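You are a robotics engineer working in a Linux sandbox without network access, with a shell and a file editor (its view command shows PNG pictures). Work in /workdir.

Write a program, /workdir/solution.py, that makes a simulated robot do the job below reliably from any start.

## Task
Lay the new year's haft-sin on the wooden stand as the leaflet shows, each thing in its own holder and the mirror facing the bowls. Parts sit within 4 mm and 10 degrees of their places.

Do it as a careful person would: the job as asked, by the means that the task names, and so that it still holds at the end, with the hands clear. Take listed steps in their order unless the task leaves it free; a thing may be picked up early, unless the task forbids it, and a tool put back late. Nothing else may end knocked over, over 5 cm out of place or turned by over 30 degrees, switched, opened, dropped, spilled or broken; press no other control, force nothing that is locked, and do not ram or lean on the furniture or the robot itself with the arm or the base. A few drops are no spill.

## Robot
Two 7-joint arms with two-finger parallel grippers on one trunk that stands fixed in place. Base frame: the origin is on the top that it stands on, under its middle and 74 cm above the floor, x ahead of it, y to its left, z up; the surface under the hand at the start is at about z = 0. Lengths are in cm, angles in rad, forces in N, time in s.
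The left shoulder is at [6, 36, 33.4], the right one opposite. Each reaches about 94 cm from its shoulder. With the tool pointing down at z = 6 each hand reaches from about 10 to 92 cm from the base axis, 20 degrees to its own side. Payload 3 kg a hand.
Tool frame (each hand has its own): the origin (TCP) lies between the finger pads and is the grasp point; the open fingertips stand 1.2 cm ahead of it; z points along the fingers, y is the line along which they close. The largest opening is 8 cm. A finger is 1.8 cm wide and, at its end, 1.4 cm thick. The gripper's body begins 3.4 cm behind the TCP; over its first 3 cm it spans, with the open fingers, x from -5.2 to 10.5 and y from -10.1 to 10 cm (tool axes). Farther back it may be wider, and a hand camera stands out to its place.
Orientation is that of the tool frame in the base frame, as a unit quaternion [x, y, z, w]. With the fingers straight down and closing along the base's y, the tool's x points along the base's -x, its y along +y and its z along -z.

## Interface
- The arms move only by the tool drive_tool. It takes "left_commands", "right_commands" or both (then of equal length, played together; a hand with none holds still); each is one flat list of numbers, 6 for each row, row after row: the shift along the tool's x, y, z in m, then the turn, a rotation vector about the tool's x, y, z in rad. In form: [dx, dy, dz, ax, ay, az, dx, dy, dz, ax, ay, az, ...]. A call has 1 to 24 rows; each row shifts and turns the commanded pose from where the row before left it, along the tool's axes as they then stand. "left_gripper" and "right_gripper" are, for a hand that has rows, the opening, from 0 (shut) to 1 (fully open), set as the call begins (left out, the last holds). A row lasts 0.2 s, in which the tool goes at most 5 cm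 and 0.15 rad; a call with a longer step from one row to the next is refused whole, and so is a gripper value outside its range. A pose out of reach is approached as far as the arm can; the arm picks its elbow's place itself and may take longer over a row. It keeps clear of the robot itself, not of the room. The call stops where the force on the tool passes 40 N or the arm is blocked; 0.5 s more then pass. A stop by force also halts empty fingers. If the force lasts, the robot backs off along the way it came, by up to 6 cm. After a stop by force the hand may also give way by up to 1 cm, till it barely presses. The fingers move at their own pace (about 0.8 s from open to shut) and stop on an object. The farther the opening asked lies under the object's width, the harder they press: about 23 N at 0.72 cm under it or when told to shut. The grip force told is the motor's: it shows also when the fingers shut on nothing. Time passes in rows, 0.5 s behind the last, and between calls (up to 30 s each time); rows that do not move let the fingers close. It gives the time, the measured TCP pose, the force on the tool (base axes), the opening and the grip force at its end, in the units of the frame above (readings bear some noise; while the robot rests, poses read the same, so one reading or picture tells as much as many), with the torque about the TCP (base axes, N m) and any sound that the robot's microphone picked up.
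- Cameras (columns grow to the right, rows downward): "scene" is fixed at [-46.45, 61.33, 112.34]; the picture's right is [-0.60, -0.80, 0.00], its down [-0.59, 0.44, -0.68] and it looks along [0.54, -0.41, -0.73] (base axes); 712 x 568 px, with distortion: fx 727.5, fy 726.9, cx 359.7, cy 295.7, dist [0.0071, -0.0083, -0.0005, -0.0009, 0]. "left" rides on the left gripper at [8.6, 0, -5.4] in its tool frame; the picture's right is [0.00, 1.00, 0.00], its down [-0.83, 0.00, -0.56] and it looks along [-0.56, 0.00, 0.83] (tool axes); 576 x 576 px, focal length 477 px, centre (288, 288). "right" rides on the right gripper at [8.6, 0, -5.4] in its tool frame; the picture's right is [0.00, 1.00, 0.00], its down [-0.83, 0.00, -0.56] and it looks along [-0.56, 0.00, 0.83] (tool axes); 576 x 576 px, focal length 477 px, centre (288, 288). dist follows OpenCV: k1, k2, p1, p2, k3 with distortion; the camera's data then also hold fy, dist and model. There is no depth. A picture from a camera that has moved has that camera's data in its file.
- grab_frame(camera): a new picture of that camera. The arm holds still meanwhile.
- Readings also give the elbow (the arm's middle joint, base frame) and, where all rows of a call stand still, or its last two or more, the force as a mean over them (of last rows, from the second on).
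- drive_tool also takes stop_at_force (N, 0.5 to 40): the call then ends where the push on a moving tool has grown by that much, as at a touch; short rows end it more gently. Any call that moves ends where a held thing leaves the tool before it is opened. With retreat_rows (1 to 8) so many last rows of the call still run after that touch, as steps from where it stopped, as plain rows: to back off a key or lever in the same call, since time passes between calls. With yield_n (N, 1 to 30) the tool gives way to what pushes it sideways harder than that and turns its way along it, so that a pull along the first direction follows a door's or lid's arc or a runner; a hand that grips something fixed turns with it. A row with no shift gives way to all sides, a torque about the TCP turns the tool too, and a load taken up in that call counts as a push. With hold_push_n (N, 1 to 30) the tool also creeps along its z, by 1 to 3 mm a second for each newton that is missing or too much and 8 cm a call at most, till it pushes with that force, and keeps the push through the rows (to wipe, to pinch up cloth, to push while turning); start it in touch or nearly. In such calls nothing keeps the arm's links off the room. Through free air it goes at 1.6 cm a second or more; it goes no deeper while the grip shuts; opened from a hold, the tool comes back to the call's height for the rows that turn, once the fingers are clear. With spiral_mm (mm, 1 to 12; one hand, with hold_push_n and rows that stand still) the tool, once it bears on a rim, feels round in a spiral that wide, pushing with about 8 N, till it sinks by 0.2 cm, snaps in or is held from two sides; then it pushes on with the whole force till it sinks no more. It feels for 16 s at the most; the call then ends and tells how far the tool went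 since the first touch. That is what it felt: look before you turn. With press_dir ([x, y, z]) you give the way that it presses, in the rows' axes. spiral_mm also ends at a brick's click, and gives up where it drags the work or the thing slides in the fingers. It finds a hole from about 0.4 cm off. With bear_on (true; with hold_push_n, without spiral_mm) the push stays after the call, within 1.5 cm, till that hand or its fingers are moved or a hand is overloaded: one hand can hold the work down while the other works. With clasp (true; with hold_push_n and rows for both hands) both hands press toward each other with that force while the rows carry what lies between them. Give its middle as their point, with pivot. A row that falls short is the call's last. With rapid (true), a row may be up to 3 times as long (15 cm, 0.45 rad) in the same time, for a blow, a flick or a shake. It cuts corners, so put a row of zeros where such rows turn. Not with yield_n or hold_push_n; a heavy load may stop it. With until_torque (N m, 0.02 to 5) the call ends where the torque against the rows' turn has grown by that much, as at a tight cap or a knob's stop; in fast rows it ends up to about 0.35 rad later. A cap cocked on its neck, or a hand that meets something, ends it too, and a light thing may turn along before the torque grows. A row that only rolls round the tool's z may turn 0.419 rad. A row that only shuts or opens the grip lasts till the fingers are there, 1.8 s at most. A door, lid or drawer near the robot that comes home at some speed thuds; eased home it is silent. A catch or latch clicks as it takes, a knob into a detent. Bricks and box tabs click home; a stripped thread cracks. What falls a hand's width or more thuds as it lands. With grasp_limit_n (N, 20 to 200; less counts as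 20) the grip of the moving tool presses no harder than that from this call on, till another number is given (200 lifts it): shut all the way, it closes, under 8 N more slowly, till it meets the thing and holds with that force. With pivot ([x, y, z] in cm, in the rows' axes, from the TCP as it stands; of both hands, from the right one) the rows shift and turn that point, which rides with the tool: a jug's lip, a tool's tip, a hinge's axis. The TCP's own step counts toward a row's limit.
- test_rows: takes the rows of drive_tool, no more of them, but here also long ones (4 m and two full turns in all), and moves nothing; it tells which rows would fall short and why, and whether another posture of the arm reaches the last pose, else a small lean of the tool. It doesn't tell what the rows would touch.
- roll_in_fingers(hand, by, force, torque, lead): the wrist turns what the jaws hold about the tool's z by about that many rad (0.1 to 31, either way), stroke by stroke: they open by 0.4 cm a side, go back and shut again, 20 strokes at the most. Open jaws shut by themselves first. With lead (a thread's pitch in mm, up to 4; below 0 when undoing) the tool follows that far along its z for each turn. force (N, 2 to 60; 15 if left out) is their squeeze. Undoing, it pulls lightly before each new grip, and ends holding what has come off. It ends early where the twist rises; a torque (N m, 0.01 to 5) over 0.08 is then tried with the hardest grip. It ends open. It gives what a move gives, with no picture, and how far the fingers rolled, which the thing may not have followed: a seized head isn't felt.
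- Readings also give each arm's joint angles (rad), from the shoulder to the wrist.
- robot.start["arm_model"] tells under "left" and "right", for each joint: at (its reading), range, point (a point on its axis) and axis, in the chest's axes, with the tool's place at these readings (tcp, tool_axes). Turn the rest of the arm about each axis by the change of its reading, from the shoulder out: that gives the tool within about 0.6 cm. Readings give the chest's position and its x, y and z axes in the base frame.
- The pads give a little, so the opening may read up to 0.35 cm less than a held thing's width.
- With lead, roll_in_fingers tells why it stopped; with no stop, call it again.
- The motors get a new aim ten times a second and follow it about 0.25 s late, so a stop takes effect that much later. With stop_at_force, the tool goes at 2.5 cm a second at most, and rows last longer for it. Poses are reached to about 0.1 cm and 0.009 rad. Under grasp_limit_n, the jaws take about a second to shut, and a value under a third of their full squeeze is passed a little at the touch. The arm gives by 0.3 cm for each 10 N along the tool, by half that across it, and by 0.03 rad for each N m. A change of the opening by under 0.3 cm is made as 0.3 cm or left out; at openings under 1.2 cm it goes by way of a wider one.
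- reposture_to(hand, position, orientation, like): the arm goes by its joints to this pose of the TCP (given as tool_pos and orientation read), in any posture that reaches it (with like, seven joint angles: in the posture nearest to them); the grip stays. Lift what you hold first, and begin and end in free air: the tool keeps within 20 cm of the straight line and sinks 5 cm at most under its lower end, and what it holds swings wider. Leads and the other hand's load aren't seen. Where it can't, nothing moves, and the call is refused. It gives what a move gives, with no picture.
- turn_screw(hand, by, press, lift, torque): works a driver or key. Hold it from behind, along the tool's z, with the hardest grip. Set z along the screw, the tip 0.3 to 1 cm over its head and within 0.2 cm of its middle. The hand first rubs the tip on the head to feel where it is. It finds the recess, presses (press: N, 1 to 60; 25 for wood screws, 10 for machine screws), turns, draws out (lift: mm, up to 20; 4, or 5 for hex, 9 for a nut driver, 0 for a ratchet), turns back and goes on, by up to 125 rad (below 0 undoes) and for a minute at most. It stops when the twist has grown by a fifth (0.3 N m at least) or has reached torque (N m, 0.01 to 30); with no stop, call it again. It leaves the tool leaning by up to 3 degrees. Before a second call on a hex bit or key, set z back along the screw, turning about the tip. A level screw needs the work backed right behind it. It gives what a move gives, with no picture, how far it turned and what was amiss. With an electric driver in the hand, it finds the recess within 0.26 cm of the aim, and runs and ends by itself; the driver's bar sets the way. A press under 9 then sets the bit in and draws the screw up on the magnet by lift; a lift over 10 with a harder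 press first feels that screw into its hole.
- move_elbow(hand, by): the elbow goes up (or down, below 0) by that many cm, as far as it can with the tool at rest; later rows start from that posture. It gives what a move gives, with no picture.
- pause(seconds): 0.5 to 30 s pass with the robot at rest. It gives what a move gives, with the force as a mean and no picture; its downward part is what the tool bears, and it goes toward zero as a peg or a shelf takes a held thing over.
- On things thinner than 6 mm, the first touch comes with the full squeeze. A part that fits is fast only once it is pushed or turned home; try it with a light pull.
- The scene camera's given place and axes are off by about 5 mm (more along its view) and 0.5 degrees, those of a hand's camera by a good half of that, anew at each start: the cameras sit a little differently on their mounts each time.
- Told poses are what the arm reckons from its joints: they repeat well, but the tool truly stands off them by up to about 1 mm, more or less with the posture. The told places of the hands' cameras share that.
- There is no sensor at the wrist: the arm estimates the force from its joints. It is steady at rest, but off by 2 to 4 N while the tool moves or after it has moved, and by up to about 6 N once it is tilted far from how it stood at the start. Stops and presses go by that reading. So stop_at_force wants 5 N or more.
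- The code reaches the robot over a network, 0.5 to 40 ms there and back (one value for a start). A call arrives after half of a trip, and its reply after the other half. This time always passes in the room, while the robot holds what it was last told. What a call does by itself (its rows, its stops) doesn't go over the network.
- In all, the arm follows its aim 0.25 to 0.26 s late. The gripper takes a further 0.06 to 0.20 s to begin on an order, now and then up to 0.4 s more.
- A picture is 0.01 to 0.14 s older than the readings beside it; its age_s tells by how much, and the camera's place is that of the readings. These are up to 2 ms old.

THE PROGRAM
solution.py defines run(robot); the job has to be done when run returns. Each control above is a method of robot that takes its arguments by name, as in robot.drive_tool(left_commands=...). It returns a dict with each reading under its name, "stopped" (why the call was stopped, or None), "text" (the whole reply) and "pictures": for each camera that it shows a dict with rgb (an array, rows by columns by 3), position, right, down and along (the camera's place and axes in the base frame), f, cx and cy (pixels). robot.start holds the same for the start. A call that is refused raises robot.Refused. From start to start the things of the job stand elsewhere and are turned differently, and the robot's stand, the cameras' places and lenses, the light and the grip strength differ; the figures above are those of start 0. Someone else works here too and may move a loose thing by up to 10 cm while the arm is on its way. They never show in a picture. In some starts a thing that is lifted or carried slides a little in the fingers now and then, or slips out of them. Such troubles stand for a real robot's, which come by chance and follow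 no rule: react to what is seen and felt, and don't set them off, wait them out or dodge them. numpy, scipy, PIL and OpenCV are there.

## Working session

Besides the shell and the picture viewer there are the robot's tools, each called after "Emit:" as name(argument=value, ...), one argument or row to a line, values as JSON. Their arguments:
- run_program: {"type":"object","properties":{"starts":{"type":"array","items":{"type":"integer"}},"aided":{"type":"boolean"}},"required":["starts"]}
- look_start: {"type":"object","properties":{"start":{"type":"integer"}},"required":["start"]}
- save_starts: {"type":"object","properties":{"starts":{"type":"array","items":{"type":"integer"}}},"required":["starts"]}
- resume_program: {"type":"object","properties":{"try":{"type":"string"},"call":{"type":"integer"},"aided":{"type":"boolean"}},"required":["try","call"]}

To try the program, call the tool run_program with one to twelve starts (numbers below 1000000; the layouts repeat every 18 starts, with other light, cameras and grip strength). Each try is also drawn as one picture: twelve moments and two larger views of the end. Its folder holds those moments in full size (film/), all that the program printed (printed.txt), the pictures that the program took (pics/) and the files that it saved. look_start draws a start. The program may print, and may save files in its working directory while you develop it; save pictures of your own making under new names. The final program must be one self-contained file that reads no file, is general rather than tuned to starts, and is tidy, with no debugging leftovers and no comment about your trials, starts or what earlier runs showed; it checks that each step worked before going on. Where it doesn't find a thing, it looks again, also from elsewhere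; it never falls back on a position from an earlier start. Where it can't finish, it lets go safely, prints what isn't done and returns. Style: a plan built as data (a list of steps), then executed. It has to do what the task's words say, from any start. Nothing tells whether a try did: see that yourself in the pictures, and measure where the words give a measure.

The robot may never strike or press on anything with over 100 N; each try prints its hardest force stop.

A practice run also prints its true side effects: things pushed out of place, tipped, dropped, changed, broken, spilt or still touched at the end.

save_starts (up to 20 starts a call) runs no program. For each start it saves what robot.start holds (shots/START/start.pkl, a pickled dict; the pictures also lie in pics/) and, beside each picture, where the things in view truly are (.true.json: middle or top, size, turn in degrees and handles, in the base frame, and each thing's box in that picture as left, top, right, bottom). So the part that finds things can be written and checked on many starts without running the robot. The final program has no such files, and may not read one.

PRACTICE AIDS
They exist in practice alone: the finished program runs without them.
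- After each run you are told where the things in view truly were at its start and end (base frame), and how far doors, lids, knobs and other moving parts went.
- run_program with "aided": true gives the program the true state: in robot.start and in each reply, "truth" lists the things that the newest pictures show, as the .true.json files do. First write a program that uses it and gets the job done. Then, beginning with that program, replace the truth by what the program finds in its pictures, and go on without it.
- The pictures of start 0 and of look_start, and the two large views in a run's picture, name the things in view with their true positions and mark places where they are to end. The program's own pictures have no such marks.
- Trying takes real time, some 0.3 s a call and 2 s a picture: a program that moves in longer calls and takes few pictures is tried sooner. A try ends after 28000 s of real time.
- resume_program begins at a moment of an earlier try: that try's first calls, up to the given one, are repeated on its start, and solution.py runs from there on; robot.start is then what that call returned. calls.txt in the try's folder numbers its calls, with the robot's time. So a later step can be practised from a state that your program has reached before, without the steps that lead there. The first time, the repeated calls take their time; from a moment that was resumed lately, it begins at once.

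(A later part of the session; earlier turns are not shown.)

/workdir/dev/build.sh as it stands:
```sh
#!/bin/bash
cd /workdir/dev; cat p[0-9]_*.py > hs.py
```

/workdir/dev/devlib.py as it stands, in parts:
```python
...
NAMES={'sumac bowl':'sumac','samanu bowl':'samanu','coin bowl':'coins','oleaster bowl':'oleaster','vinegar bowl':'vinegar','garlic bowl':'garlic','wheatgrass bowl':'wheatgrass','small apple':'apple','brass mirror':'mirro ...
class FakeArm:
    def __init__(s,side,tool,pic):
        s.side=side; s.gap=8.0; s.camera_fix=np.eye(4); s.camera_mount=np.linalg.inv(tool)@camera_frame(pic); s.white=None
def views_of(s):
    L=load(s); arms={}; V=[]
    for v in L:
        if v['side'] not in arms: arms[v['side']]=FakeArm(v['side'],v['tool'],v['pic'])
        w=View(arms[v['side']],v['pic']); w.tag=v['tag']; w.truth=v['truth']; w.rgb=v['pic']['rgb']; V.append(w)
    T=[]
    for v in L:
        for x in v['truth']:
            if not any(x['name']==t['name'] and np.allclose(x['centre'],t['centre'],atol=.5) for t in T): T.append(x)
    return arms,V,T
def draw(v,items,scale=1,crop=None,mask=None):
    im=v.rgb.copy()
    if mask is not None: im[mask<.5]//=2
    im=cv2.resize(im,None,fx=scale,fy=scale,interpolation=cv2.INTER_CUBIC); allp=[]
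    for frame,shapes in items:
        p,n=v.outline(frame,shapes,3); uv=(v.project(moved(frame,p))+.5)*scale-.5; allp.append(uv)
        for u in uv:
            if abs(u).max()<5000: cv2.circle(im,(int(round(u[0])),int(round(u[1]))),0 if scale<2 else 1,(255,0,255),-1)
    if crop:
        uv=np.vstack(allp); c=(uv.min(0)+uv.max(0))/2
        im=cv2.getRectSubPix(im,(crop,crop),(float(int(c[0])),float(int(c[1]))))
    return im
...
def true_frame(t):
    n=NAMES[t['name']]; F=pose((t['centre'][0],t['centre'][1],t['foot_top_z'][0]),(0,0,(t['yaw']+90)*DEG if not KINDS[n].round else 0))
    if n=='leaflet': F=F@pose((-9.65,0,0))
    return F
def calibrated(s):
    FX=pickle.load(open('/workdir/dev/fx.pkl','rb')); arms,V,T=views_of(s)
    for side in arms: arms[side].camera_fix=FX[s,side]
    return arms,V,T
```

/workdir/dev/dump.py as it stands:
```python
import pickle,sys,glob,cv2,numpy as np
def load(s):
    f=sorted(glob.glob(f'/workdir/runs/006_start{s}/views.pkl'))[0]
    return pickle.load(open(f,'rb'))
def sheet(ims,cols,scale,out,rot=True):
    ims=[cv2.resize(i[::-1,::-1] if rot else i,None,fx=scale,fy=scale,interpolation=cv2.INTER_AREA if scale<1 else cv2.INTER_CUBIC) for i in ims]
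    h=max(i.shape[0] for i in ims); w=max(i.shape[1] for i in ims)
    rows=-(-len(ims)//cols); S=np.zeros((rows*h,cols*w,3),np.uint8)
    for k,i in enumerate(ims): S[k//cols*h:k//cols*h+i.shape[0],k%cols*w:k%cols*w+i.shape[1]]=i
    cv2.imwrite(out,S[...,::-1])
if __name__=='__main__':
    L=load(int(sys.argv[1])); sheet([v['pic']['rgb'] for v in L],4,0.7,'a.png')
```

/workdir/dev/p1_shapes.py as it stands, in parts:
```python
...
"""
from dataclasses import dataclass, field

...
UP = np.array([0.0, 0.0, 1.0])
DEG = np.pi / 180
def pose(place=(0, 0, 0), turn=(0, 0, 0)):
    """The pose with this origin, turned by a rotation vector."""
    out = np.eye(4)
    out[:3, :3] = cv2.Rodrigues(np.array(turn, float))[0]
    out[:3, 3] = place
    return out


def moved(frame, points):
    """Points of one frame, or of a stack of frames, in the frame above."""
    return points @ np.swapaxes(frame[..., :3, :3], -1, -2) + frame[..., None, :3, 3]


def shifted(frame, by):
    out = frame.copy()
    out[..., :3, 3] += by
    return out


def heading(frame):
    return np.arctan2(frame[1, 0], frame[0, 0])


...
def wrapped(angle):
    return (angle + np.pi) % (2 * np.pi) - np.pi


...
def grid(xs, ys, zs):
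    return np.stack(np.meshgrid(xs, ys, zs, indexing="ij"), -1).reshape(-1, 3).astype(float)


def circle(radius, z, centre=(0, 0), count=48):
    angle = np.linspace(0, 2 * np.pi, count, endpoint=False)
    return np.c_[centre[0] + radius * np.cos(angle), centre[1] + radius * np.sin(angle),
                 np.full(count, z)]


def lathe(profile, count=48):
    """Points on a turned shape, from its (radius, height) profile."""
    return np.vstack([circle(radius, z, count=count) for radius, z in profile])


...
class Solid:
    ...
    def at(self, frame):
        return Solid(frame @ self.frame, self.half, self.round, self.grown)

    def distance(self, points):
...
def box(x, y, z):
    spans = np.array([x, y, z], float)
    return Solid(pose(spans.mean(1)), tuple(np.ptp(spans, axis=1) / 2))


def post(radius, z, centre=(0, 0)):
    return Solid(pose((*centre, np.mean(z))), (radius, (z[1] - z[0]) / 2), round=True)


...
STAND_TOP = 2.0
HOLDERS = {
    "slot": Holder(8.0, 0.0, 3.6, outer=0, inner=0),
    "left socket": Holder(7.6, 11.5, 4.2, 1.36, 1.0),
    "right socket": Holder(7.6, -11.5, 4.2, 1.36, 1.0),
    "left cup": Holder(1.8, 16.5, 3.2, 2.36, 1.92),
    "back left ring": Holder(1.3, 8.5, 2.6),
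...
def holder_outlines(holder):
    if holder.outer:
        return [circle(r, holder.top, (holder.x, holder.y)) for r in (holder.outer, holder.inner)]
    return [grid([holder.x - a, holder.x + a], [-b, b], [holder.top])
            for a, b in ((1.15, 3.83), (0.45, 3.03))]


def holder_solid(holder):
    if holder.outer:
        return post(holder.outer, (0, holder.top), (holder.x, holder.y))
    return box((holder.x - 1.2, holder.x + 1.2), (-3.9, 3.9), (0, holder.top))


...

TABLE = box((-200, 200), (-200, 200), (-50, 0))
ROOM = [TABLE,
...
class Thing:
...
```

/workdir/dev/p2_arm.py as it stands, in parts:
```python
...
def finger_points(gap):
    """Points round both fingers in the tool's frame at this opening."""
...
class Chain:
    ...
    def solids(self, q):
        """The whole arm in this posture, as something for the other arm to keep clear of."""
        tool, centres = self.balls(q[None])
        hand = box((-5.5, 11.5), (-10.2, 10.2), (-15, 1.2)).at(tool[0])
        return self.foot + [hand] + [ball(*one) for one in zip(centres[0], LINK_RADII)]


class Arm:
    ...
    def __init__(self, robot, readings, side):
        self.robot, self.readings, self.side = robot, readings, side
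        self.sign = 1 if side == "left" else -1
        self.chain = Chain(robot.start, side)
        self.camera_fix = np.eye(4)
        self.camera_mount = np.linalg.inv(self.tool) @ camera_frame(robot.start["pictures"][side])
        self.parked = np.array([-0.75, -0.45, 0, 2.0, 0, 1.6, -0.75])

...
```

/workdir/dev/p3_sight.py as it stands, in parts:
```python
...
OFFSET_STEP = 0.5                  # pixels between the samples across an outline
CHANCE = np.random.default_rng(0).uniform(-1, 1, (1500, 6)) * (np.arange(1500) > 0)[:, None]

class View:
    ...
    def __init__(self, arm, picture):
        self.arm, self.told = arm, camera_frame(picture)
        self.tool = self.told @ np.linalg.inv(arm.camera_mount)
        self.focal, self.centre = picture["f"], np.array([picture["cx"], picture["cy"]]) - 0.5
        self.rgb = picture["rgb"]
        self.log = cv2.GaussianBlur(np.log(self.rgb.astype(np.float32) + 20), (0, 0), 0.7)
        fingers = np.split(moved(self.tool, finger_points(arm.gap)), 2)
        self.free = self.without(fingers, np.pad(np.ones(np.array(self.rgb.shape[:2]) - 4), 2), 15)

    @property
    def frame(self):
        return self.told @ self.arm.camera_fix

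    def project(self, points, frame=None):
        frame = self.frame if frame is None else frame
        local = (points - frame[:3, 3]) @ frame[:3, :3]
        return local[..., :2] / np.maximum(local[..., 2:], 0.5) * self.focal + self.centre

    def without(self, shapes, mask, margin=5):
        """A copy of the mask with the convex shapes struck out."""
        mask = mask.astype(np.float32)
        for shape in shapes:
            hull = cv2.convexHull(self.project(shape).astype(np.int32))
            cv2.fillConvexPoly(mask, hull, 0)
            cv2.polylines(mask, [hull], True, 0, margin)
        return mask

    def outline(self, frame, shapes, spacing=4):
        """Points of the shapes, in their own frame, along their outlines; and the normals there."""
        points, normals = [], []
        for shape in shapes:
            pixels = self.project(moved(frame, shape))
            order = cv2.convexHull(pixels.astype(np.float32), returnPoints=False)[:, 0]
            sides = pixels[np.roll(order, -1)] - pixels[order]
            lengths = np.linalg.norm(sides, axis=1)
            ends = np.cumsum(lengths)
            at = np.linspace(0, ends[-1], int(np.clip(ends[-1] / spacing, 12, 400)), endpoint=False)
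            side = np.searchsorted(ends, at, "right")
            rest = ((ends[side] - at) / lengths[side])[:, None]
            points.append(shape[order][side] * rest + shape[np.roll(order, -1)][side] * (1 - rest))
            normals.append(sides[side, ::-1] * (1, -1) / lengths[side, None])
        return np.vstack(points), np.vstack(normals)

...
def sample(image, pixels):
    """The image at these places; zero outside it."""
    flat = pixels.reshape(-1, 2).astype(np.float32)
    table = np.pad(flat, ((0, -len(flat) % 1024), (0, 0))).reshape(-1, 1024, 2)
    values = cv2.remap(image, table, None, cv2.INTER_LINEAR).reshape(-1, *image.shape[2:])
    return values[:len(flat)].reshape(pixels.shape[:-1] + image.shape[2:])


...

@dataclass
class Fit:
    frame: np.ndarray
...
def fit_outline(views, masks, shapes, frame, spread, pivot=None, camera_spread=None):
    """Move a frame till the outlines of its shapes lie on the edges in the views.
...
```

View /workdir/dev/a.png

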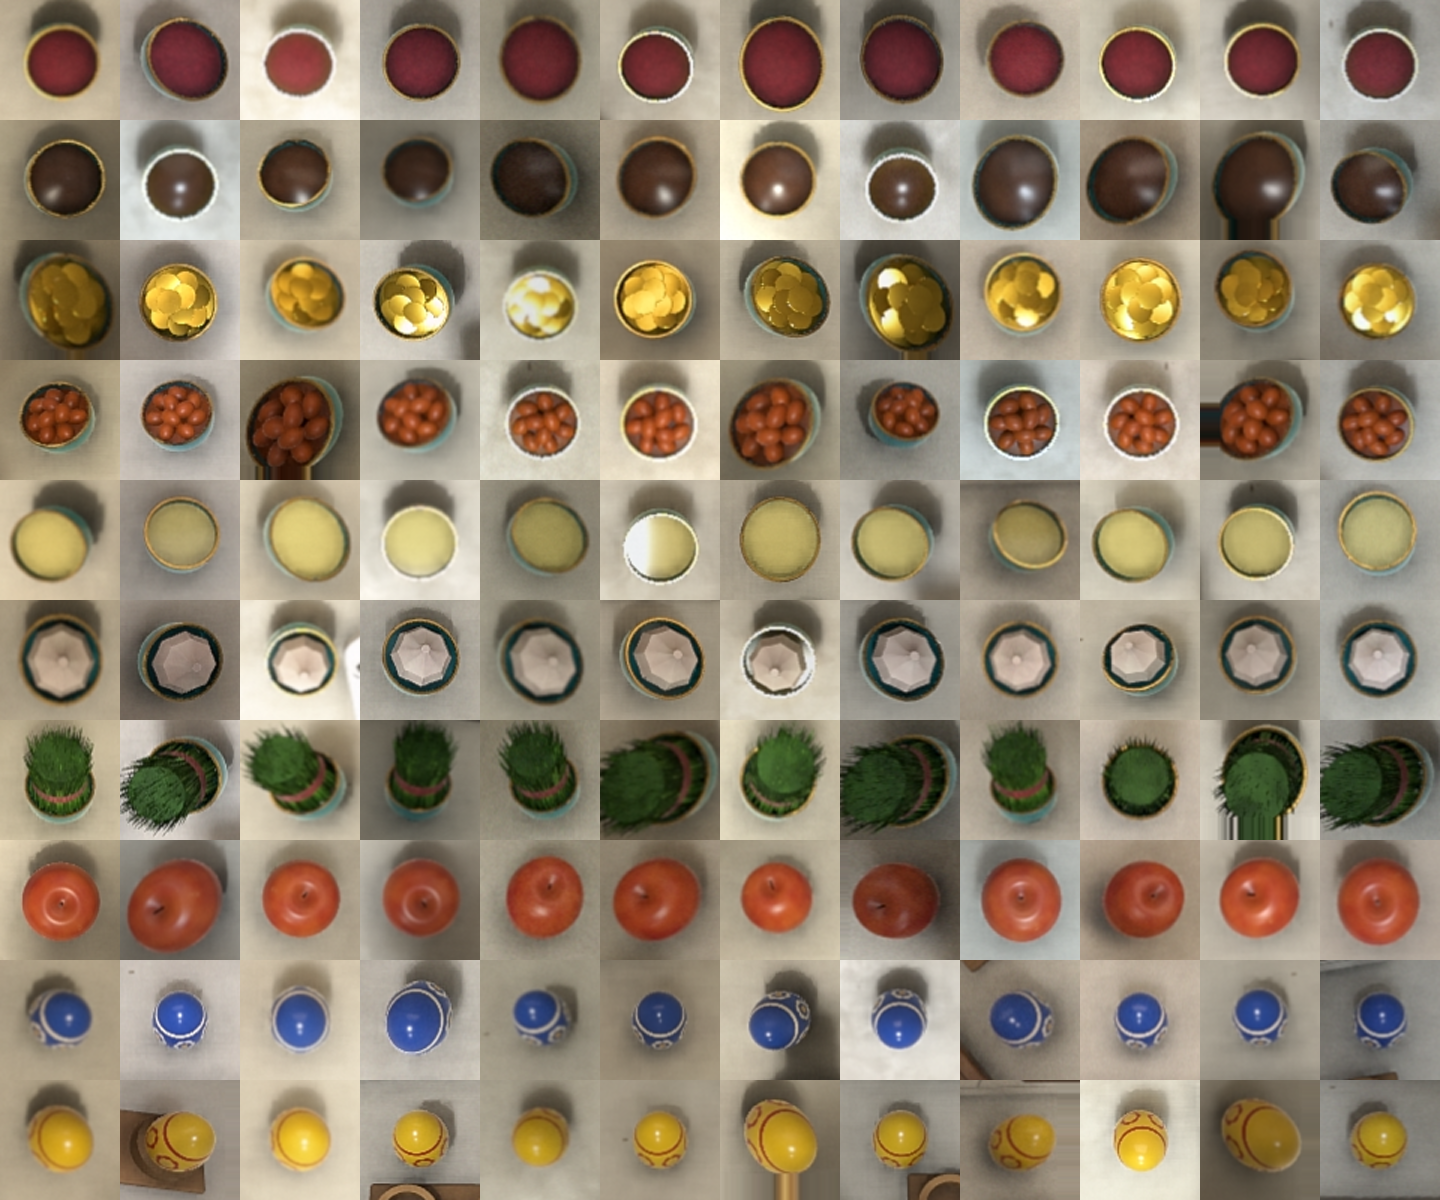

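```bash
cd /workdir/dev; ls ../shots/0 ../shots/0/pics; python3 - <<'EOF'
import json,glob,pickle,numpy as np
from dump import load
print(str(json.load(open(glob.glob('/workdir/shots/0/**/*.true.json',recursive=True)[0])))[:300])
LAY={}
for s in range(18):
    T=[]
    src=[x for f in glob.glob(f'/workdir/shots/{s}/**/*.true.json',recursive=True) for x in (lambda j:j if isinstance(j,list) else j['things'])(json.load(open(f)))]
    if s<12: src+=[x for v in load(s+18) for x in v['truth']]
    if s==12: src+=[x for l in pickle.load(open('/workdir/runs/004_start12/log.pkl','rb')) for x in (l.get('truth') or [])]
    for x in src:
        if not any(x['name']==t['name'] and np.allclose(x['centre'],t['centre'],atol=.5) for t in T): T.append(x)
    LAY[s]=T
    from devlib import NAMES
    print(s,len(T),[n for n in NAMES if not any(t['name']==n for t in T)], [(t['centre'][:2],t['yaw']) for t in T if t['name']=='leaflet'])
pickle.dump(LAY,open('lay.pkl','wb'))
EOF
```

```text
../shots/0:
pics
start.pkl

../shots/0/pics:
000_left.json
000_left.png
000_left.true.json
000_right.json
000_right.png
000_right.true.json
000_scene.json
000_scene.png
000_scene.true.json
{'time_s': 0.0, 'things': [{'name': 'sumac bowl', 'centre': [16.3, -22.8, 2.3], 'size': [5.6, 5.6, 4.5], 'yaw': -127.0, 'tilt': 0, 'foot_top_z': [0.0, 4.5], 'box': [485, 287, 513, 314]}, {'name': 'samanu bowl', 'centre': [30.3, 47.8, 2.0], 'size': [5.6, 5.6, 3.9], 'yaw': -42.0, 'tilt': 0, 'foot_top_
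0 17 [] [([61.2, -17.0], -81.0)]
1 17 [] [([65.7, -44.6], -91.0)]
2 17 [] [([65.3, -25.4], -86.0)]
3 17 [] [([65.1, -8.1], -86.0)]
4 16 ['leaflet'] []
5 16 ['leaflet'] []
6 17 [] [([62.5, -15.0], -81.0)]
7 17 [] [([64.1, -20.7], -94.0)]
8 17 [] [([65.6, -45.1], -88.0)]
9 16 ['leaflet'] []
10 17 [] [([65.6, -40.6], -87.0)]
11 17 [] [([65.1, -39.0], -90.0)]
12 16 ['vinegar bowl'] [([65.9, -22.5], -88.0)]
13 16 ['coin bowl'] [([65.0, -17.9], -86.0)]
14 15 ['wheatgrass bowl', 'egg rest'] [([64.6, -19.7], -88.0)]
15 16 ['egg rest'] [([64.4, -33.7], -89.0)]
16 16 ['wooden stand'] [([65.6, -28.5], -90.0)]
17 15 ['vinegar bowl', 'garlic bowl'] [([64.7, -36.9], -91.0)]
```

```bash
cd /workdir/dev; sed -i 's/    return arms,V,T$/    return arms,V,pickle.load(open("\/workdir\/dev\/lay.pkl","rb"))[s%18]/' devlib.py; python3 t_leaf.py && cp a.png b.png
```

```text
(no output)
```

View /workdir/dev/b.png

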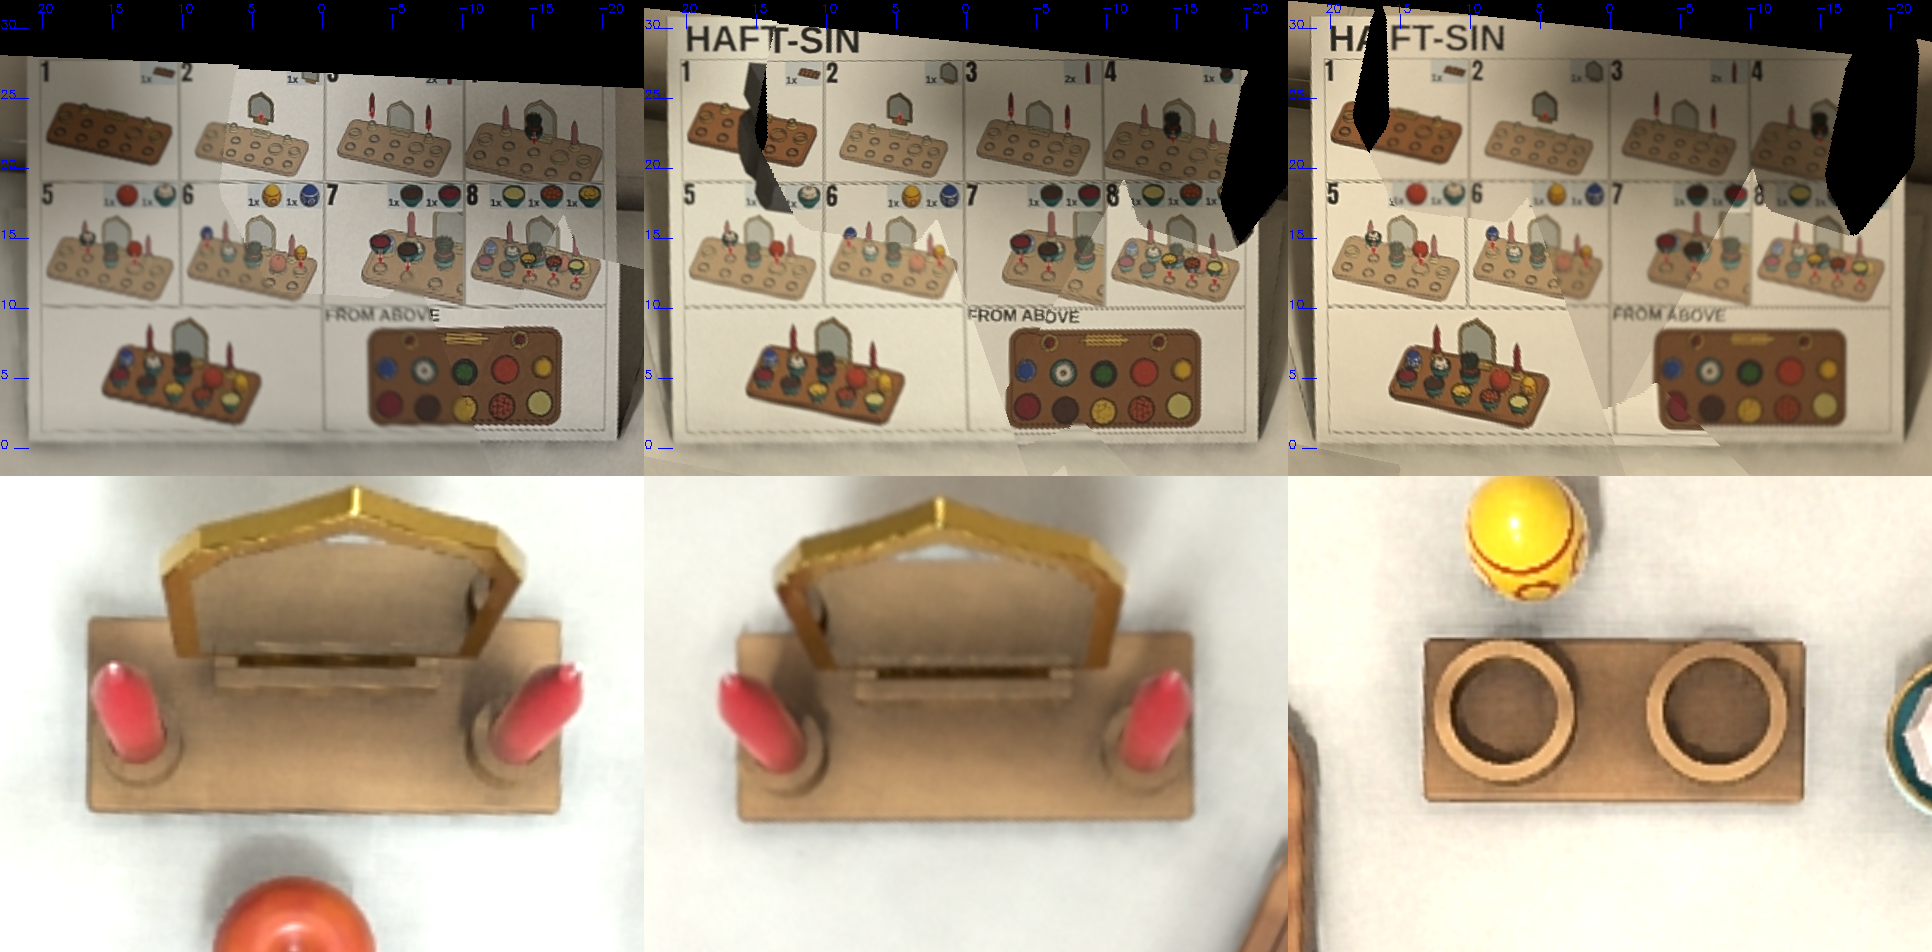

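```bash
cd /workdir/dev; python3 - <<'EOF'
s=open('p1_shapes.py').read()
a=s.index('@dataclass\nclass Kind:'); b=s.index('TABLE = box(')
new='''COLOURS = {                        # hue and its leeway (degrees), saturation, brightness (logs)
    "wine": (-16, 10, (0.45, 0.98), (-2.0, -0.2)),
    "red": (-3, 7, (0.7, 1.5), (-2.0, 0.0)),
    "scarlet": (22, 15, (0.45, 1.1), (-1.6, 0.2)),
    "rust": (37, 16, (0.42, 1.2), (-2.2, 0.0)),
    "brown": (22, 25, (0.12, 0.5), (-2.2, -0.55)),
    "wood": (45, 18, (0.17, 0.62), (-1.9, 0.2)),
    "brass": (66, 16, (0.45, 1.1), (-1.8, 0.6)),
    "gold": (80, 13, (0.55, 1.6), (-1.6, 0.6)),
    "straw": (88, 14, (0.17, 0.52), (-0.7, 0.6)),
    "green": (123, 17, (0.4, 1.2), (-2.6, -0.4)),
    "teal": (185, 60, (0.12, 1.3), (-2.6, -0.2)),
    "blue": (-117, 14, (0.3, 1.1), (-1.6, 0.2)),
    "pale": (0, 180, (0.0, 0.14), (-0.75, 1.0)),
}


@dataclass
class Kind:
    """What is known of a kind of thing, in its own frame with the origin under its foot."""
    outlines: list                 # convex point sets whose outlines show as edges
    solids: list                   # what the hand has to keep clear of
    marks: dict                    # for each colour, points that show it
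    rough: tuple = (0.0, 1.0)      # how much the brightness may change from mark to mark
    heap: list = ()                # convex point sets that hide some of the outlines
    grip: float = 0.0              # height at which the jaws take it; 0 if it isn't to be moved
    width: float = 0.0             # its width there
    short: float = 0.0             # how far the TCP stays behind that point
    leans: tuple = (0, -12, 12, -24, 24, -36, -48)    # leans of the hand worth trying, degrees
    round: bool = True             # whether it is the same from all sides
    count: int = 1
    floor: float = 0.0             # the height of its top, if other things may stand on it
    hull: np.ndarray = field(init=False)

    def __post_init__(self):
        self.hull = np.vstack([*self.outlines, *self.heap])


BOWL = [(1.5, 0.95), (2.23, 1.6), (2.62, 2.4), (2.74, 3.2), (2.76, 3.5)]
EGG = [(0.9, 0.0), (1.3, 0.3), (1.7, 0.8), (2.02, 1.5), (2.1, 2.3), (2.0, 3.2), (1.75, 4.0),
       (1.3, 4.7), (0.7, 5.2), (0.2, 5.45)]
APPLE = [(1.0, 0.0), (1.7, 0.3), (2.15, 0.8), (2.6, 1.6), (2.78, 2.6), (2.68, 3.5), (2.45, 4.3),
         (1.8, 4.9), (1.0, 5.15)]
CANDLE = [(0.88, 0.0), (0.88, 8.6), (0.27, 11.0)]
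MIRROR = [(5.2, 2.3), (5.2, 11.35), (4.05, 13.6), (1.6, 15.3), (0.0, 16.6)]
MIRROR_FRAME = np.array([(0, side * y, z) for side in (1, -1) for y, z in (
    (4.9, 4), (4.9, 6), (4.9, 8), (4.9, 10), (4.6, 12), (3.7, 13.3), (2.4, 14.3), (1.2, 15.2))])
LEAFLET_FACE = pose(turn=(0, 28 * DEG, 0))


def disc(radius, z):
    return np.vstack([circle(radius * part, z, count=count)
                      for part, count in ((0.3, 6), (0.65, 12), (1.0, 18))])


def printed(ys, zs):
    return moved(LEAFLET_FACE, grid([0], ys, zs))


def bowl(marks, heap, **more):
    return Kind([lathe(BOWL), circle(2.76, 3.5)],
                [post(2.8, (0, 3.6)), post(heap[0][0], (0, heap[-1][1]))], marks,
                heap=[lathe(heap, 12)], **{"grip": 3.4, "width": 5.6, **more})


def egg(colour, **more):
    return Kind([lathe(EGG)], [post(2.15, (0, 4.3)), post(1.5, (0, 5.5))], {colour: disc(1.2, 4.2)},
                grip=2.9, width=4.3, **more)


KINDS = {
    "sumac": bowl({"wine": disc(2.0, 3.7)}, [(1.9, 3.7), (0.5, 4.5)]),
    "samanu": bowl({"brown": disc(2.0, 3.5)}, [(1.9, 3.5), (0.5, 3.9)]),
    "coins": bowl({"gold": disc(2.0, 3.7)}, [(1.9, 3.6), (1.0, 4.1)], rough=(0.09, 1)),
    "oleaster": bowl({"rust": disc(2.0, 3.8)}, [(2.0, 3.9), (1.0, 4.7)], rough=(0.17, 1)),
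    "vinegar": bowl({"straw": disc(2.0, 3.1)}, [(1.5, 3.1), (1.5, 3.2)], rough=(0, 0.1)),
    "garlic": bowl({"pale": disc(1.3, 4.2), "teal": circle(2.3, 3.4, count=24)},
                   [(1.9, 3.9), (0.3, 5.7)]),
    "wheatgrass": bowl({"green": disc(1.9, 8.0)}, [(2.1, 4.2), (2.4, 8.8)],
                       grip=3.2, short=0.5, leans=(-62, -68)),
    "yellow egg": egg("gold", rough=(0, 0.17)),
    "blue egg": egg("blue"),
    "apple": Kind([lathe(APPLE)], [post(2.85, (0, 4.4)), post(2.0, (0, 5.2))],
                  {"scarlet": disc(2.2, 3.2)}, rough=(0, 0.17), grip=3.1, width=5.7),
    "candle": Kind([lathe(CANDLE, 24)], [post(0.9, (0, 9.5)), post(0.5, (0, 11))],
                   {"red": lathe([(0.5, z) for z in (4, 6, 8, 10)], 6)},
                   grip=8.0, width=1.8, count=2),
    "mirror": Kind([np.array([(x, side * y, z) for y, z in MIRROR for side in (1, -1)
                              for x in (0.4, -0.4)])],
                   [box((-0.4, 0.4), (-y, y), (0, z)) for y, z in ((5.2, 12.5), (4, 14.7), (2, 16.6))],
                   {"brass": MIRROR_FRAME + 0.8 * UP},
                   grip=14.2, width=0.8, round=False, leans=(0, -12, 12)),
    "stand": Kind([points for holder in HOLDERS.values() for points in holder_outlines(holder)],
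                  [box((-10.2, 10.2), (-20.5, 20.5), (0, STAND_TOP))]
                  + [holder_solid(holder) for holder in HOLDERS.values()],
                  {"wood": grid([-9, -2.5, 4.5, 9], np.linspace(-18, 18, 10), [STAND_TOP]),
                   "pale": np.vstack([grid([-12, 12], np.linspace(-18, 18, 7), [0]),
                                      grid(np.linspace(-8, 8, 5), [-22.5, 22.5], [0])])},
                  round=False, floor=STAND_TOP),
    "leaflet": Kind([printed([-21, 21], [0.6, 31]), printed([-20, 20], [10.2, 19]),
                     printed([-16.8, -3.3], [1.7, 8.6])],
                    [box((-0.5, 4), (-21.5, 21.5), (0, 31.5)).at(LEAFLET_FACE),
                     box((12, 20), (-21.5, 21.5), (0, 26))],
                    {"wood": np.vstack([printed([-17.5, -12.5, -7.5, 3, 7, 13, 17], [12, 21]),
                                        printed([-16, -13, -10, -7, -4], [7.3]),
                                        printed([-14, -11, -8, -6, 7, 9], [2.5])]),
                     "pale": np.vstack([printed([-18.5, -1.5, 2.5, 18], [2.5, 7.3]),
                                        printed([2, 8, 12, 18], [25.5]), printed([-9, 1, 11], [16])])},
                    round=False),
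    "rack": Kind([grid([-3.5, 3.5], [-8.5, 8.5], [0, 0.8])], [box((-3.5, 3.5), (-8.5, 8.5), (0, 2.8))],
                 {"wood": grid([-2.8, -0.5, 2.8], np.linspace(-7.8, 7.8, 8), [0.8]),
                  "red": grid([-1.3], [-6.5, 6.5], [5, 7, 9]), "brass": MIRROR_FRAME + (1.8, 0, 0.8)},
                 round=False, floor=0.8),
    "egg rest": Kind([grid([-3, 3], [-7, 7], [0, 0.6])]
                     + [circle(radius, 1.9, (0, y)) for radius in (2.5, 1.95) for y in (-3.8, 3.8)],
                     [box((-3, 3), (-7, 7), (0, 1.9))],
                     {"wood": grid([-2.3, 2.3], np.linspace(-6.3, 6.3, 7), [0.6]),
                      "pale": np.vstack([grid([-4.5, 4.5], [-5, 0, 5], [0]),
                                         grid([-1.5, 1.5], [-8.5, 8.5], [0])])},
                     round=False, floor=0.6),
}

'''
s=s[:a]+new+s[b:]
open('p1_shapes.py','w').write(s)

s=open('p3_sight.py').read()
s=s.replace('''        self.rgb = picture["rgb"]
        self.log = cv2.GaussianBlur(np.log(self.rgb.astype(np.float32) + 20), (0, 0), 0.7)
        fingers = np.split(moved(self.tool, finger_points(arm.gap)), 2)
        self.free = self.without(fingers, np.pad(np.ones(np.array(self.rgb.shape[:2]) - 4), 2), 15)

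    @property
    def frame(self):
        return self.told @ self.arm.camera_fix
''','''        self.fingers = np.split(moved(self.tool, finger_points(arm.gap)), 2)
        self.rgb = picture["rgb"].astype(np.float32)
        self.log = cv2.GaussianBlur(np.log(self.rgb + 20), (0, 0), 0.7)
        self.glare = self.rgb.min(2) > 235
        tint = np.log(cv2.GaussianBlur(self.rgb, (0, 0), 0.8) + 8)
        table = ((np.ptp(tint, axis=2) < 0.4) & (self.rgb.max(2) < 250) & (self.rgb.min(2) > 60)
                 & (self.mask() > 0))
        if table.mean() > 0.1:
            arm.white = np.median(tint[table][::7], axis=0)
        red, green, blue = np.moveaxis(tint - arm.white, 2, 0)
        self.saturation, self.hue = cv2.cartToPolar(red - green, green - blue, angleInDegrees=True)
        self.brightness = (red + green + blue) / 3
        self.colours = {}

    @property
    def frame(self):
        return self.told @ self.arm.camera_fix

    def colour(self, name):
        """One where the picture has this colour, else zero."""
        if name not in self.colours:
            hue, leeway, (dull, vivid), (dark, bright) = COLOURS[name]
            self.colours[name] = ((np.abs((self.hue - hue + 180) % 360 - 180) <= leeway)
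                                  & (self.saturation >= dull) & (self.saturation <= vivid)
                                  & (self.brightness >= dark) & (self.brightness <= bright)
                                  ).astype(np.float32)
        return self.colours[name]
''')
a=s.index('    def without('); b=s.index('    def outline(')
s=s[:a]+'''    def mask(self, shapes=()):
        """One where neither the fingers nor these convex shapes are in the way, else zero."""
        mask = np.pad(np.ones(np.array(self.rgb.shape[:2]) - 4, np.float32), 2)
        for i, shape in enumerate([*self.fingers, *shapes]):
            if ((shape - self.frame[:3, 3]) @ self.frame[:3, 2]).max() > 1:
                hull = cv2.convexHull(self.project(shape).astype(np.int32))
                cv2.fillConvexPoly(mask, hull, 0)
                cv2.polylines(mask, [hull], True, 0, 15 if i < 2 else 3)
        return mask

    def mask_for(self, thing, things):
        """The mask that leaves out what stands between the camera and the thing."""
        def away(other):
            return np.linalg.norm(other.place[:2] - self.frame[:2, 3]) - 0.5 * other.kind.hull[:, 2].max()
        nearer = [other for other in things if other is not thing and not other.kind.floor
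                  and (thing.kind.floor or away(other) < away(thing))]
        return self.mask([moved(other.frame, other.kind.hull) for other in nearer if other.kind.grip]
                         + [moved(thing.frame, shape) for shape in thing.kind.heap])

    def laid_flat(self, image, z):
        """The image as it falls on the cells of the table's map, at height z."""
        lens = np.array([[self.focal, 0, self.centre[0]], [0, self.focal, self.centre[1]], [0, 0, 1]])
        cells = np.c_[(0, CELL, 0), (CELL, 0, 0), (*MAP_CORNER, z) - self.frame[:3, 3]]
        flat = cv2.warpPerspective(image, lens @ self.frame[:3, :3].T @ cells, MAP_CELLS[::-1],
                                   flags=cv2.INTER_LINEAR | cv2.WARP_INVERSE_MAP)
        return flat * float(z < self.frame[2, 3] - 2)

'''+s[b:]
s=s.replace('''CHANCE = np''','''CELL, MAP_CORNER, MAP_CELLS = 0.5, (-15.0, -95.0), (210, 380)      # the map of the table
CHANCE = np''')
open('p3_sight.py','w').write(s)
s=open('p2_arm.py').read()
s=s.replace('''        self.camera_fix = np.eye(4)
''','''        self.camera_fix, self.white = np.eye(4), np.full(3, np.log(180), np.float32)
''')
open('p2_arm.py','w').write(s)
EOF
cat > p4_find.py <<'EOF'
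# ------------------------------------------------------------------------------ finding things

FOUND = 0.3                        # the least quality of a sighting that counts


def likely_frames(views, masks, kind, count):
    """The places on the table where the kind's colours match best, with how well they do."""
    shares = {}
    for colour, points in kind.marks.items():
        for z in np.unique(points[:, 2]):
            hits = 0
            for view, mask in zip(views, masks):
                known = mask if colour == "pale" else mask * ~view.glare
                hits = hits + view.laid_flat(np.dstack([view.colour(colour) * known, known]), z)
            shares[colour, z] = (hits[..., 0] + 0.03) / (hits[..., 1] + 0.1)
    headings = [0.0] if kind.round else np.arange(-180, 180, 5) * DEG
    scores = np.ones((len(headings), *MAP_CELLS), np.float32)
    for score, yaw in zip(scores, headings):
        for colour, points in kind.marks.items():
            cells = np.rint(moved(pose(turn=(0, 0, yaw)), points)[:, :2] / CELL).astype(int)
            share = sum(np.roll(shares[colour, z], -cell, (0, 1)) for cell, z in zip(cells, points[:, 2]))
            score *= (share / len(points)) ** (1 / len(kind.marks))
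    best = scores.max(0)
    standing_out = cv2.GaussianBlur(best, (0, 0), 1) - 0.6 * cv2.GaussianBlur(best, (0, 0), 4 / CELL)
    frames = []
    for _ in range(count):
        row, column = np.unravel_index(np.argmax(standing_out), MAP_CELLS)
        if standing_out[row, column] < 0.15:
            break
        place = (MAP_CORNER[0] + row * CELL, MAP_CORNER[1] + column * CELL, 0)
        frames.append(pose(place, (0, 0, headings[np.argmax(scores[:, row, column])])))
        cv2.circle(standing_out, (int(column), int(row)), int(3 / CELL), 0, -1)
    return frames


def likeness(view, thing):
    """How well the colours at the thing's marks bear it out: 0 to 1, or None if they are hidden."""
    kind, shares = thing.kind, []
    for colour, points in kind.marks.items():
        pixels = view.project(moved(thing.frame, points))
        known = sample(view.mask() * (colour == "pale" or ~view.glare), pixels) > 0.99
        if known.mean() < 0.3:
            return None
        shares.append(min(1.0, 1.2 * sample(view.colour(colour), pixels)[known].mean()))
    rough = np.abs(np.diff(sample(view.brightness, pixels)[known])).mean()
    unlike = max(0.0, kind.rough[0] - rough, rough - kind.rough[1])
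    return np.prod(shares) ** (1 / len(shares)) / (1 + (unlike / 0.04) ** 2)


def measured(view, thing, things, spread):
    """The thing as its outline in this view places it."""
    fit = fit_outline([view], [view.mask_for(thing, things)], thing.kind.outlines, thing.frame, spread)
    seen = replace(thing, frame=fit.frame)
    seen.quality = (likeness(view, seen) or 0) * fit.agreed * min(1.0, fit.seen / 0.5)
    return seen


def floor_under(place, things):
    """The height of what is there to stand on."""
    return max([0.0] + [thing.kind.floor for thing in things
                        if thing.solids()[0].distance(np.array([*place[:2], 0.3])) < -1])


def sightings(views, name, things):
    """Things of this kind that the views may show, the likeliest first."""
    kind = KINDS[name]
    deceiving = [moved(thing.frame, thing.kind.hull) for thing in things
                 if thing.name in ("leaflet", "mirror") and kind.round]
    found = []
    for frame in likely_frames(views, [view.mask(deceiving) for view in views], kind, kind.count + 3):
        guess = Thing(name, shifted(frame, UP * floor_under(frame[:3, 3], things) * (kind.grip > 0)))
        spread = (1, 1, 0, 0, 0, 0) if kind.round else (1.2, 1.2, 0, 0, 0, 4 * DEG)
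        showing = sorted(views, key=lambda view: -(likeness(view, guess) or 0))[:3]
        found += [measured(view, guess, things, spread) for view in showing if likeness(view, guess)]
    return sorted(found, key=lambda thing: -thing.quality)


def find(views, names, things):
    """The best sightings of these kinds, no two in the same place nor in one that is taken."""
    found = []
    for thing in sorted((one for name in names for one in sightings(views, name, things)),
                        key=lambda one: -one.quality):
        rivals = [other for other in things + found if (other.kind.grip > 0) == (thing.kind.grip > 0)]
        if (thing.quality > FOUND and sum(other.name == thing.name for other in rivals) < thing.kind.count
                and all(np.linalg.norm((other.place - thing.place)[:2]) > 3 for other in rivals)):
            found.append(thing)
    return found


EOF
sed -i 's/from dataclasses import dataclass, field/from dataclasses import dataclass, field, replace/' p1_shapes.py
./build.sh
sed -i 's/s.white=None/s.white=np.full(3,5.2,"f4")/; s/; w.rgb=v\[.pic.\]\[.rgb.\]//; s/im=v.rgb.copy()/im=v.rgb.astype("u1")/' devlib.py
cat > t_find.py <<'EOF'
from devlib import *
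ROUND=[n for n,k in KINDS.items() if k.round]
for s in map(int,sys.argv[1:]):
    arms,V,T=calibrated(s); W=[v for v in V if v.tag=='survey']; t0=time.time()
    things=[]; msg=[]
    orig=hs.sightings; ALL=[]
    def spy(*a):
        r=orig(*a); ALL.extend(r); return r
    hs.sightings=spy
    for group in (['stand'],['leaflet'],['rack'],['egg rest'],['mirror'],ROUND):
        things+=find(W,group,things)
    hs.sightings=orig
    for n in KINDS:
        tr=[true_frame(t) for t in T if NAMES[t['name']]==n]; got=[t for t in things if t.name==n]
        if len(got)<KINDS[n].count: msg.append(f'**MISSING {n}')
        def err(t): return min([np.linalg.norm(t.place-f[:3,3]) for f in tr]+[99])
        for g in got:
            dy=0 if g.kind.round or not tr else wrapped(heading(g.frame)-heading(tr[0]))/DEG
            false=max([t.quality for t in ALL if t.name==n and err(t)>2]+[0]) if tr else 0
            if err(g)>.35 or abs(dy)>2 or g.quality<.6 or false>.25: msg.append(f'{n}: q{g.quality:.2f} e{err(g):.2f} dy{dy:.0f} false{false:.2f}')
    print(s,'%.1fs'%(time.time()-t0),' | '.join(msg))
EOF
python3 t_find.py 18 19 20 21 22 23 24 25 26 27 28 29
```

```text
18 4.0s samanu: q0.85 e0.17 dy0 false0.41 | coins: q0.85 e0.26 dy0 false0.25 | garlic: q0.40 e0.26 dy0 false0.14 | wheatgrass: q0.41 e0.23 dy0 false0.03 | yellow egg: q0.89 e0.14 dy0 false0.62 | candle: q0.69 e0.91 dy0 false0.00 | candle: q0.59 e0.84 dy0 false0.00 | mirror: q0.82 e0.92 dy-0 false0.36 | egg rest: q0.99 e0.23 dy0 false0.35
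19 3.7s samanu: q0.81 e0.17 dy0 false0.43 | coins: q0.64 e0.20 dy0 false0.31 | garlic: q0.58 e0.38 dy0 false0.00 | wheatgrass: q0.58 e0.63 dy0 false0.00 | yellow egg: q0.85 e0.68 dy0 false0.57 | blue egg: q0.70 e0.93 dy0 false0.00 | apple: q0.80 e0.38 dy0 false0.09 | candle: q0.62 e0.92 dy0 false0.00 | candle: q0.61 e0.88 dy0 false0.00 | mirror: q0.74 e0.85 dy180 false0.17 | rack: q0.99 e0.44 dy0 false0.05 | egg rest: q0.88 e0.01 dy-1 false0.33
20 3.6s samanu: q0.68 e0.14 dy0 false0.32 | **MISSING coins | **MISSING garlic | wheatgrass: q0.56 e0.31 dy0 false0.01 | yellow egg: q0.73 e16.94 dy0 false0.73 | candle: q0.74 e0.87 dy0 false0.08 | candle: q0.68 e1.07 dy0 false0.08 | mirror: q0.80 e1.06 dy-2 false0.35 | leaflet: q0.72 e0.04 dy-0 false0.28 | egg rest: q0.98 e0.08 dy-0 false0.36
21 3.8s samanu: q0.79 e0.19 dy0 false0.53 | coins: q0.64 e0.15 dy0 false0.26 | oleaster: q0.64 e0.28 dy0 false0.45 | **MISSING wheatgrass | yellow egg: q0.79 e0.22 dy0 false0.57 | candle: q0.65 e1.00 dy0 false0.00 | candle: q0.58 e0.84 dy0 false0.00 | mirror: q0.66 e0.81 dy-0 false0.21 | egg rest: q0.98 e0.16 dy-0 false0.41
22 4.2s sumac: q0.50 e0.20 dy0 false0.00 | samanu: q0.93 e0.10 dy0 false0.39 | coins: q0.42 e0.47 dy0 false0.24 | oleaster: q0.55 e0.36 dy0 false0.23 | garlic: q0.54 e0.26 dy0 false0.15 | wheatgrass: q0.59 e0.20 dy0 false0.01 | yellow egg: q0.82 e0.14 dy0 false0.32 | candle: q0.72 e1.03 dy0 false0.00 | candle: q0.59 e0.89 dy0 false0.00 | mirror: q0.78 e1.11 dy177 false0.36 | leaflet: q0.73 e99.00 dy0 false0.00 | egg rest: q0.99 e0.07 dy179 false0.34
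23 4.2s samanu: q0.74 e0.19 dy0 false0.40 | coins: q0.76 e0.15 dy0 false0.29 | garlic: q0.50 e0.17 dy0 false0.13 | wheatgrass: q0.55 e0.31 dy0 false0.00 | yellow egg: q0.71 e0.16 dy0 false0.62 | candle: q0.65 e0.90 dy0 false0.00 | candle: q0.62 e0.95 dy0 false0.00 | mirror: q0.83 e0.96 dy-179 false0.19 | leaflet: q0.71 e99.00 dy0 false0.00 | egg rest: q0.97 e0.02 dy-180 false0.49
24 3.9s samanu: q0.53 e0.29 dy0 false0.47 | coins: q0.87 e0.18 dy0 false0.26 | oleaster: q0.81 e0.15 dy0 false0.26 | **MISSING garlic | wheatgrass: q0.48 e0.35 dy0 false0.04 | yellow egg: q0.90 e0.14 dy0 false0.75 | candle: q0.61 e0.97 dy0 false0.00 | candle: q0.55 e0.96 dy0 false0.00 | mirror: q0.78 e0.82 dy-179 false0.41 | stand: q0.88 e0.13 dy0 false0.35 | egg rest: q0.99 e0.17 dy-180 false0.35
25 4.1s samanu: q0.69 e35.38 dy0 false0.69 | oleaster: q0.49 e0.23 dy0 false0.19 | wheatgrass: q0.62 e0.42 dy0 false0.00 | yellow egg: q0.69 e0.21 dy0 false0.76 | candle: q0.76 e0.86 dy0 false0.00 | candle: q0.71 e0.94 dy0 false0.00 | mirror: q0.63 e0.89 dy-179 false0.23 | stand: q0.88 e0.11 dy0 false0.35 | egg rest: q0.99 e0.15 dy180 false0.29
26 4.2s sumac: q0.53 e0.35 dy0 false0.00 | samanu: q0.71 e0.17 dy0 false0.43 | garlic: q0.52 e0.41 dy0 false0.13 | wheatgrass: q0.38 e0.28 dy0 false0.00 | yellow egg: q0.64 e0.22 dy0 false0.61 | blue egg: q0.58 e0.11 dy0 false0.00 | candle: q0.76 e0.88 dy0 false0.00 | candle: q0.74 e0.84 dy0 false0.00 | mirror: q0.79 e0.92 dy178 false0.21 | leaflet: q0.64 e0.17 dy-1 false0.32 | egg rest: q0.99 e0.02 dy180 false0.31
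27 3.5s samanu: q0.65 e0.19 dy0 false0.35 | wheatgrass: q0.38 e0.27 dy0 false0.00 | yellow egg: q0.93 e0.11 dy0 false0.68 | blue egg: q0.64 e0.46 dy0 false0.00 | candle: q0.71 e0.88 dy0 false0.00 | candle: q0.62 e0.90 dy0 false0.00 | mirror: q0.63 e0.87 dy-180 false0.24 | leaflet: q0.73 e99.00 dy0 false0.00 | rack: q0.58 e0.13 dy-1 false0.09 | egg rest: q0.99 e0.09 dy180 false0.39
28 3.8s samanu: q0.71 e0.34 dy0 false0.43 | coins: q0.78 e0.43 dy0 false0.25 | oleaster: q0.69 e0.20 dy0 false0.52 | vinegar: q0.75 e0.37 dy0 false0.05 | garlic: q0.50 e0.12 dy0 false0.14 | wheatgrass: q0.44 e0.38 dy0 false0.00 | yellow egg: q0.94 e0.13 dy0 false0.69 | blue egg: q0.70 e0.68 dy0 false0.00 | candle: q0.70 e0.80 dy0 false0.61 | candle: q0.61 e2.12 dy0 false0.61 | mirror: q0.85 e1.05 dy-180 false0.22 | rack: q0.76 e0.69 dy0 false0.02 | egg rest: q0.97 e0.37 dy-180 false0.47
29 4.1s samanu: q0.72 e0.18 dy0 false0.50 | coins: q0.67 e0.08 dy0 false0.28 | oleaster: q0.78 e0.04 dy0 false0.31 | yellow egg: q0.79 e0.11 dy0 false0.57 | candle: q0.76 e1.03 dy0 false0.01 | candle: q0.55 e1.06 dy0 false0.01 | mirror: q0.70 e0.86 dy-1 false0.25 | egg rest: q0.99 e0.06 dy-180 false0.51
```

```bash
cd /workdir/dev; python3 - <<'EOF'
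s=open('p4_find.py').read()
s=s.replace('''    return max([0.0] + [thing.kind.floor for thing in things
                        if thing.solids()[0].distance(np.array([*place[:2], 0.3])) < -1])''','''    return max([0.0] + [thing.kind.floor for thing in things
                        if thing.solids()[0].distance(np.array([*place[:2], 1.0])) < -0.5])''')
s=s.replace('''    seen.quality = (likeness(view, seen) or 0) * fit.agreed * min(1.0, fit.seen / 0.5)
''','''    points, normals = view.outline(seen.frame, seen.kind.outlines[:1])
    outside = view.project(moved(seen.frame, points)) + 3 * normals
    spill = sample(view.colour(list(seen.kind.marks)[-1]), outside).mean() if seen.kind.round else 0
    seen.quality = (likeness(view, seen) or 0) * fit.agreed * min(1.0, fit.seen / 0.5) * (1 - spill)
''')
open('p4_find.py','w').write(s)
EOF
./build.sh
cat > t_show.py <<'EOF'
from devlib import *
ims=[]
for arg in sys.argv[1:]:
    s,n=arg.split(':'); s=int(s)
    arms,V,T=calibrated(s); things=[Thing(NAMES[t['name']],true_frame(t)) for t in T]
    th=[t for t in things if t.name==n][0]
    for v in V:
        if v.tag!='survey' or likeness(v,th) is None: continue
        m=measured(v,th,things,(1,1,0,0,0,0)); mask=v.mask_for(th,things)
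        f=fit_outline([v],[mask],th.kind.outlines,th.frame,(1,1,0,0,0,0))
        sh=[sample(v.colour(c),v.project(moved(th.frame,p))).mean() for c,p in th.kind.marks.items()]
        im=np.ascontiguousarray(draw(v,[(m.frame,th.kind.outlines)],3,270,mask)[::-1,::-1])
        cv2.putText(im,f'{s} q{m.quality:.2f} a{f.agreed:.2f} s{f.seen:.2f} e{np.linalg.norm(m.place-th.place):.2f}',(2,14),0,.5,(255,255,0),1)
        cv2.putText(im,f'{np.array(sh)} l{likeness(v,th):.2f}',(2,260),0,.5,(255,255,0),1)
        ims.append(im)
sheet(ims,6,1,'b.png',rot=False)
EOF
python3 t_show.py 20:garlic 24:garlic 18:garlic 20:coins 21:wheatgrass 26:wheatgrass 22:sumac 22:coins 25:samanu 25:oleaster "19:blue egg" "28:blue egg" && echo ok
```

```text
ok
```

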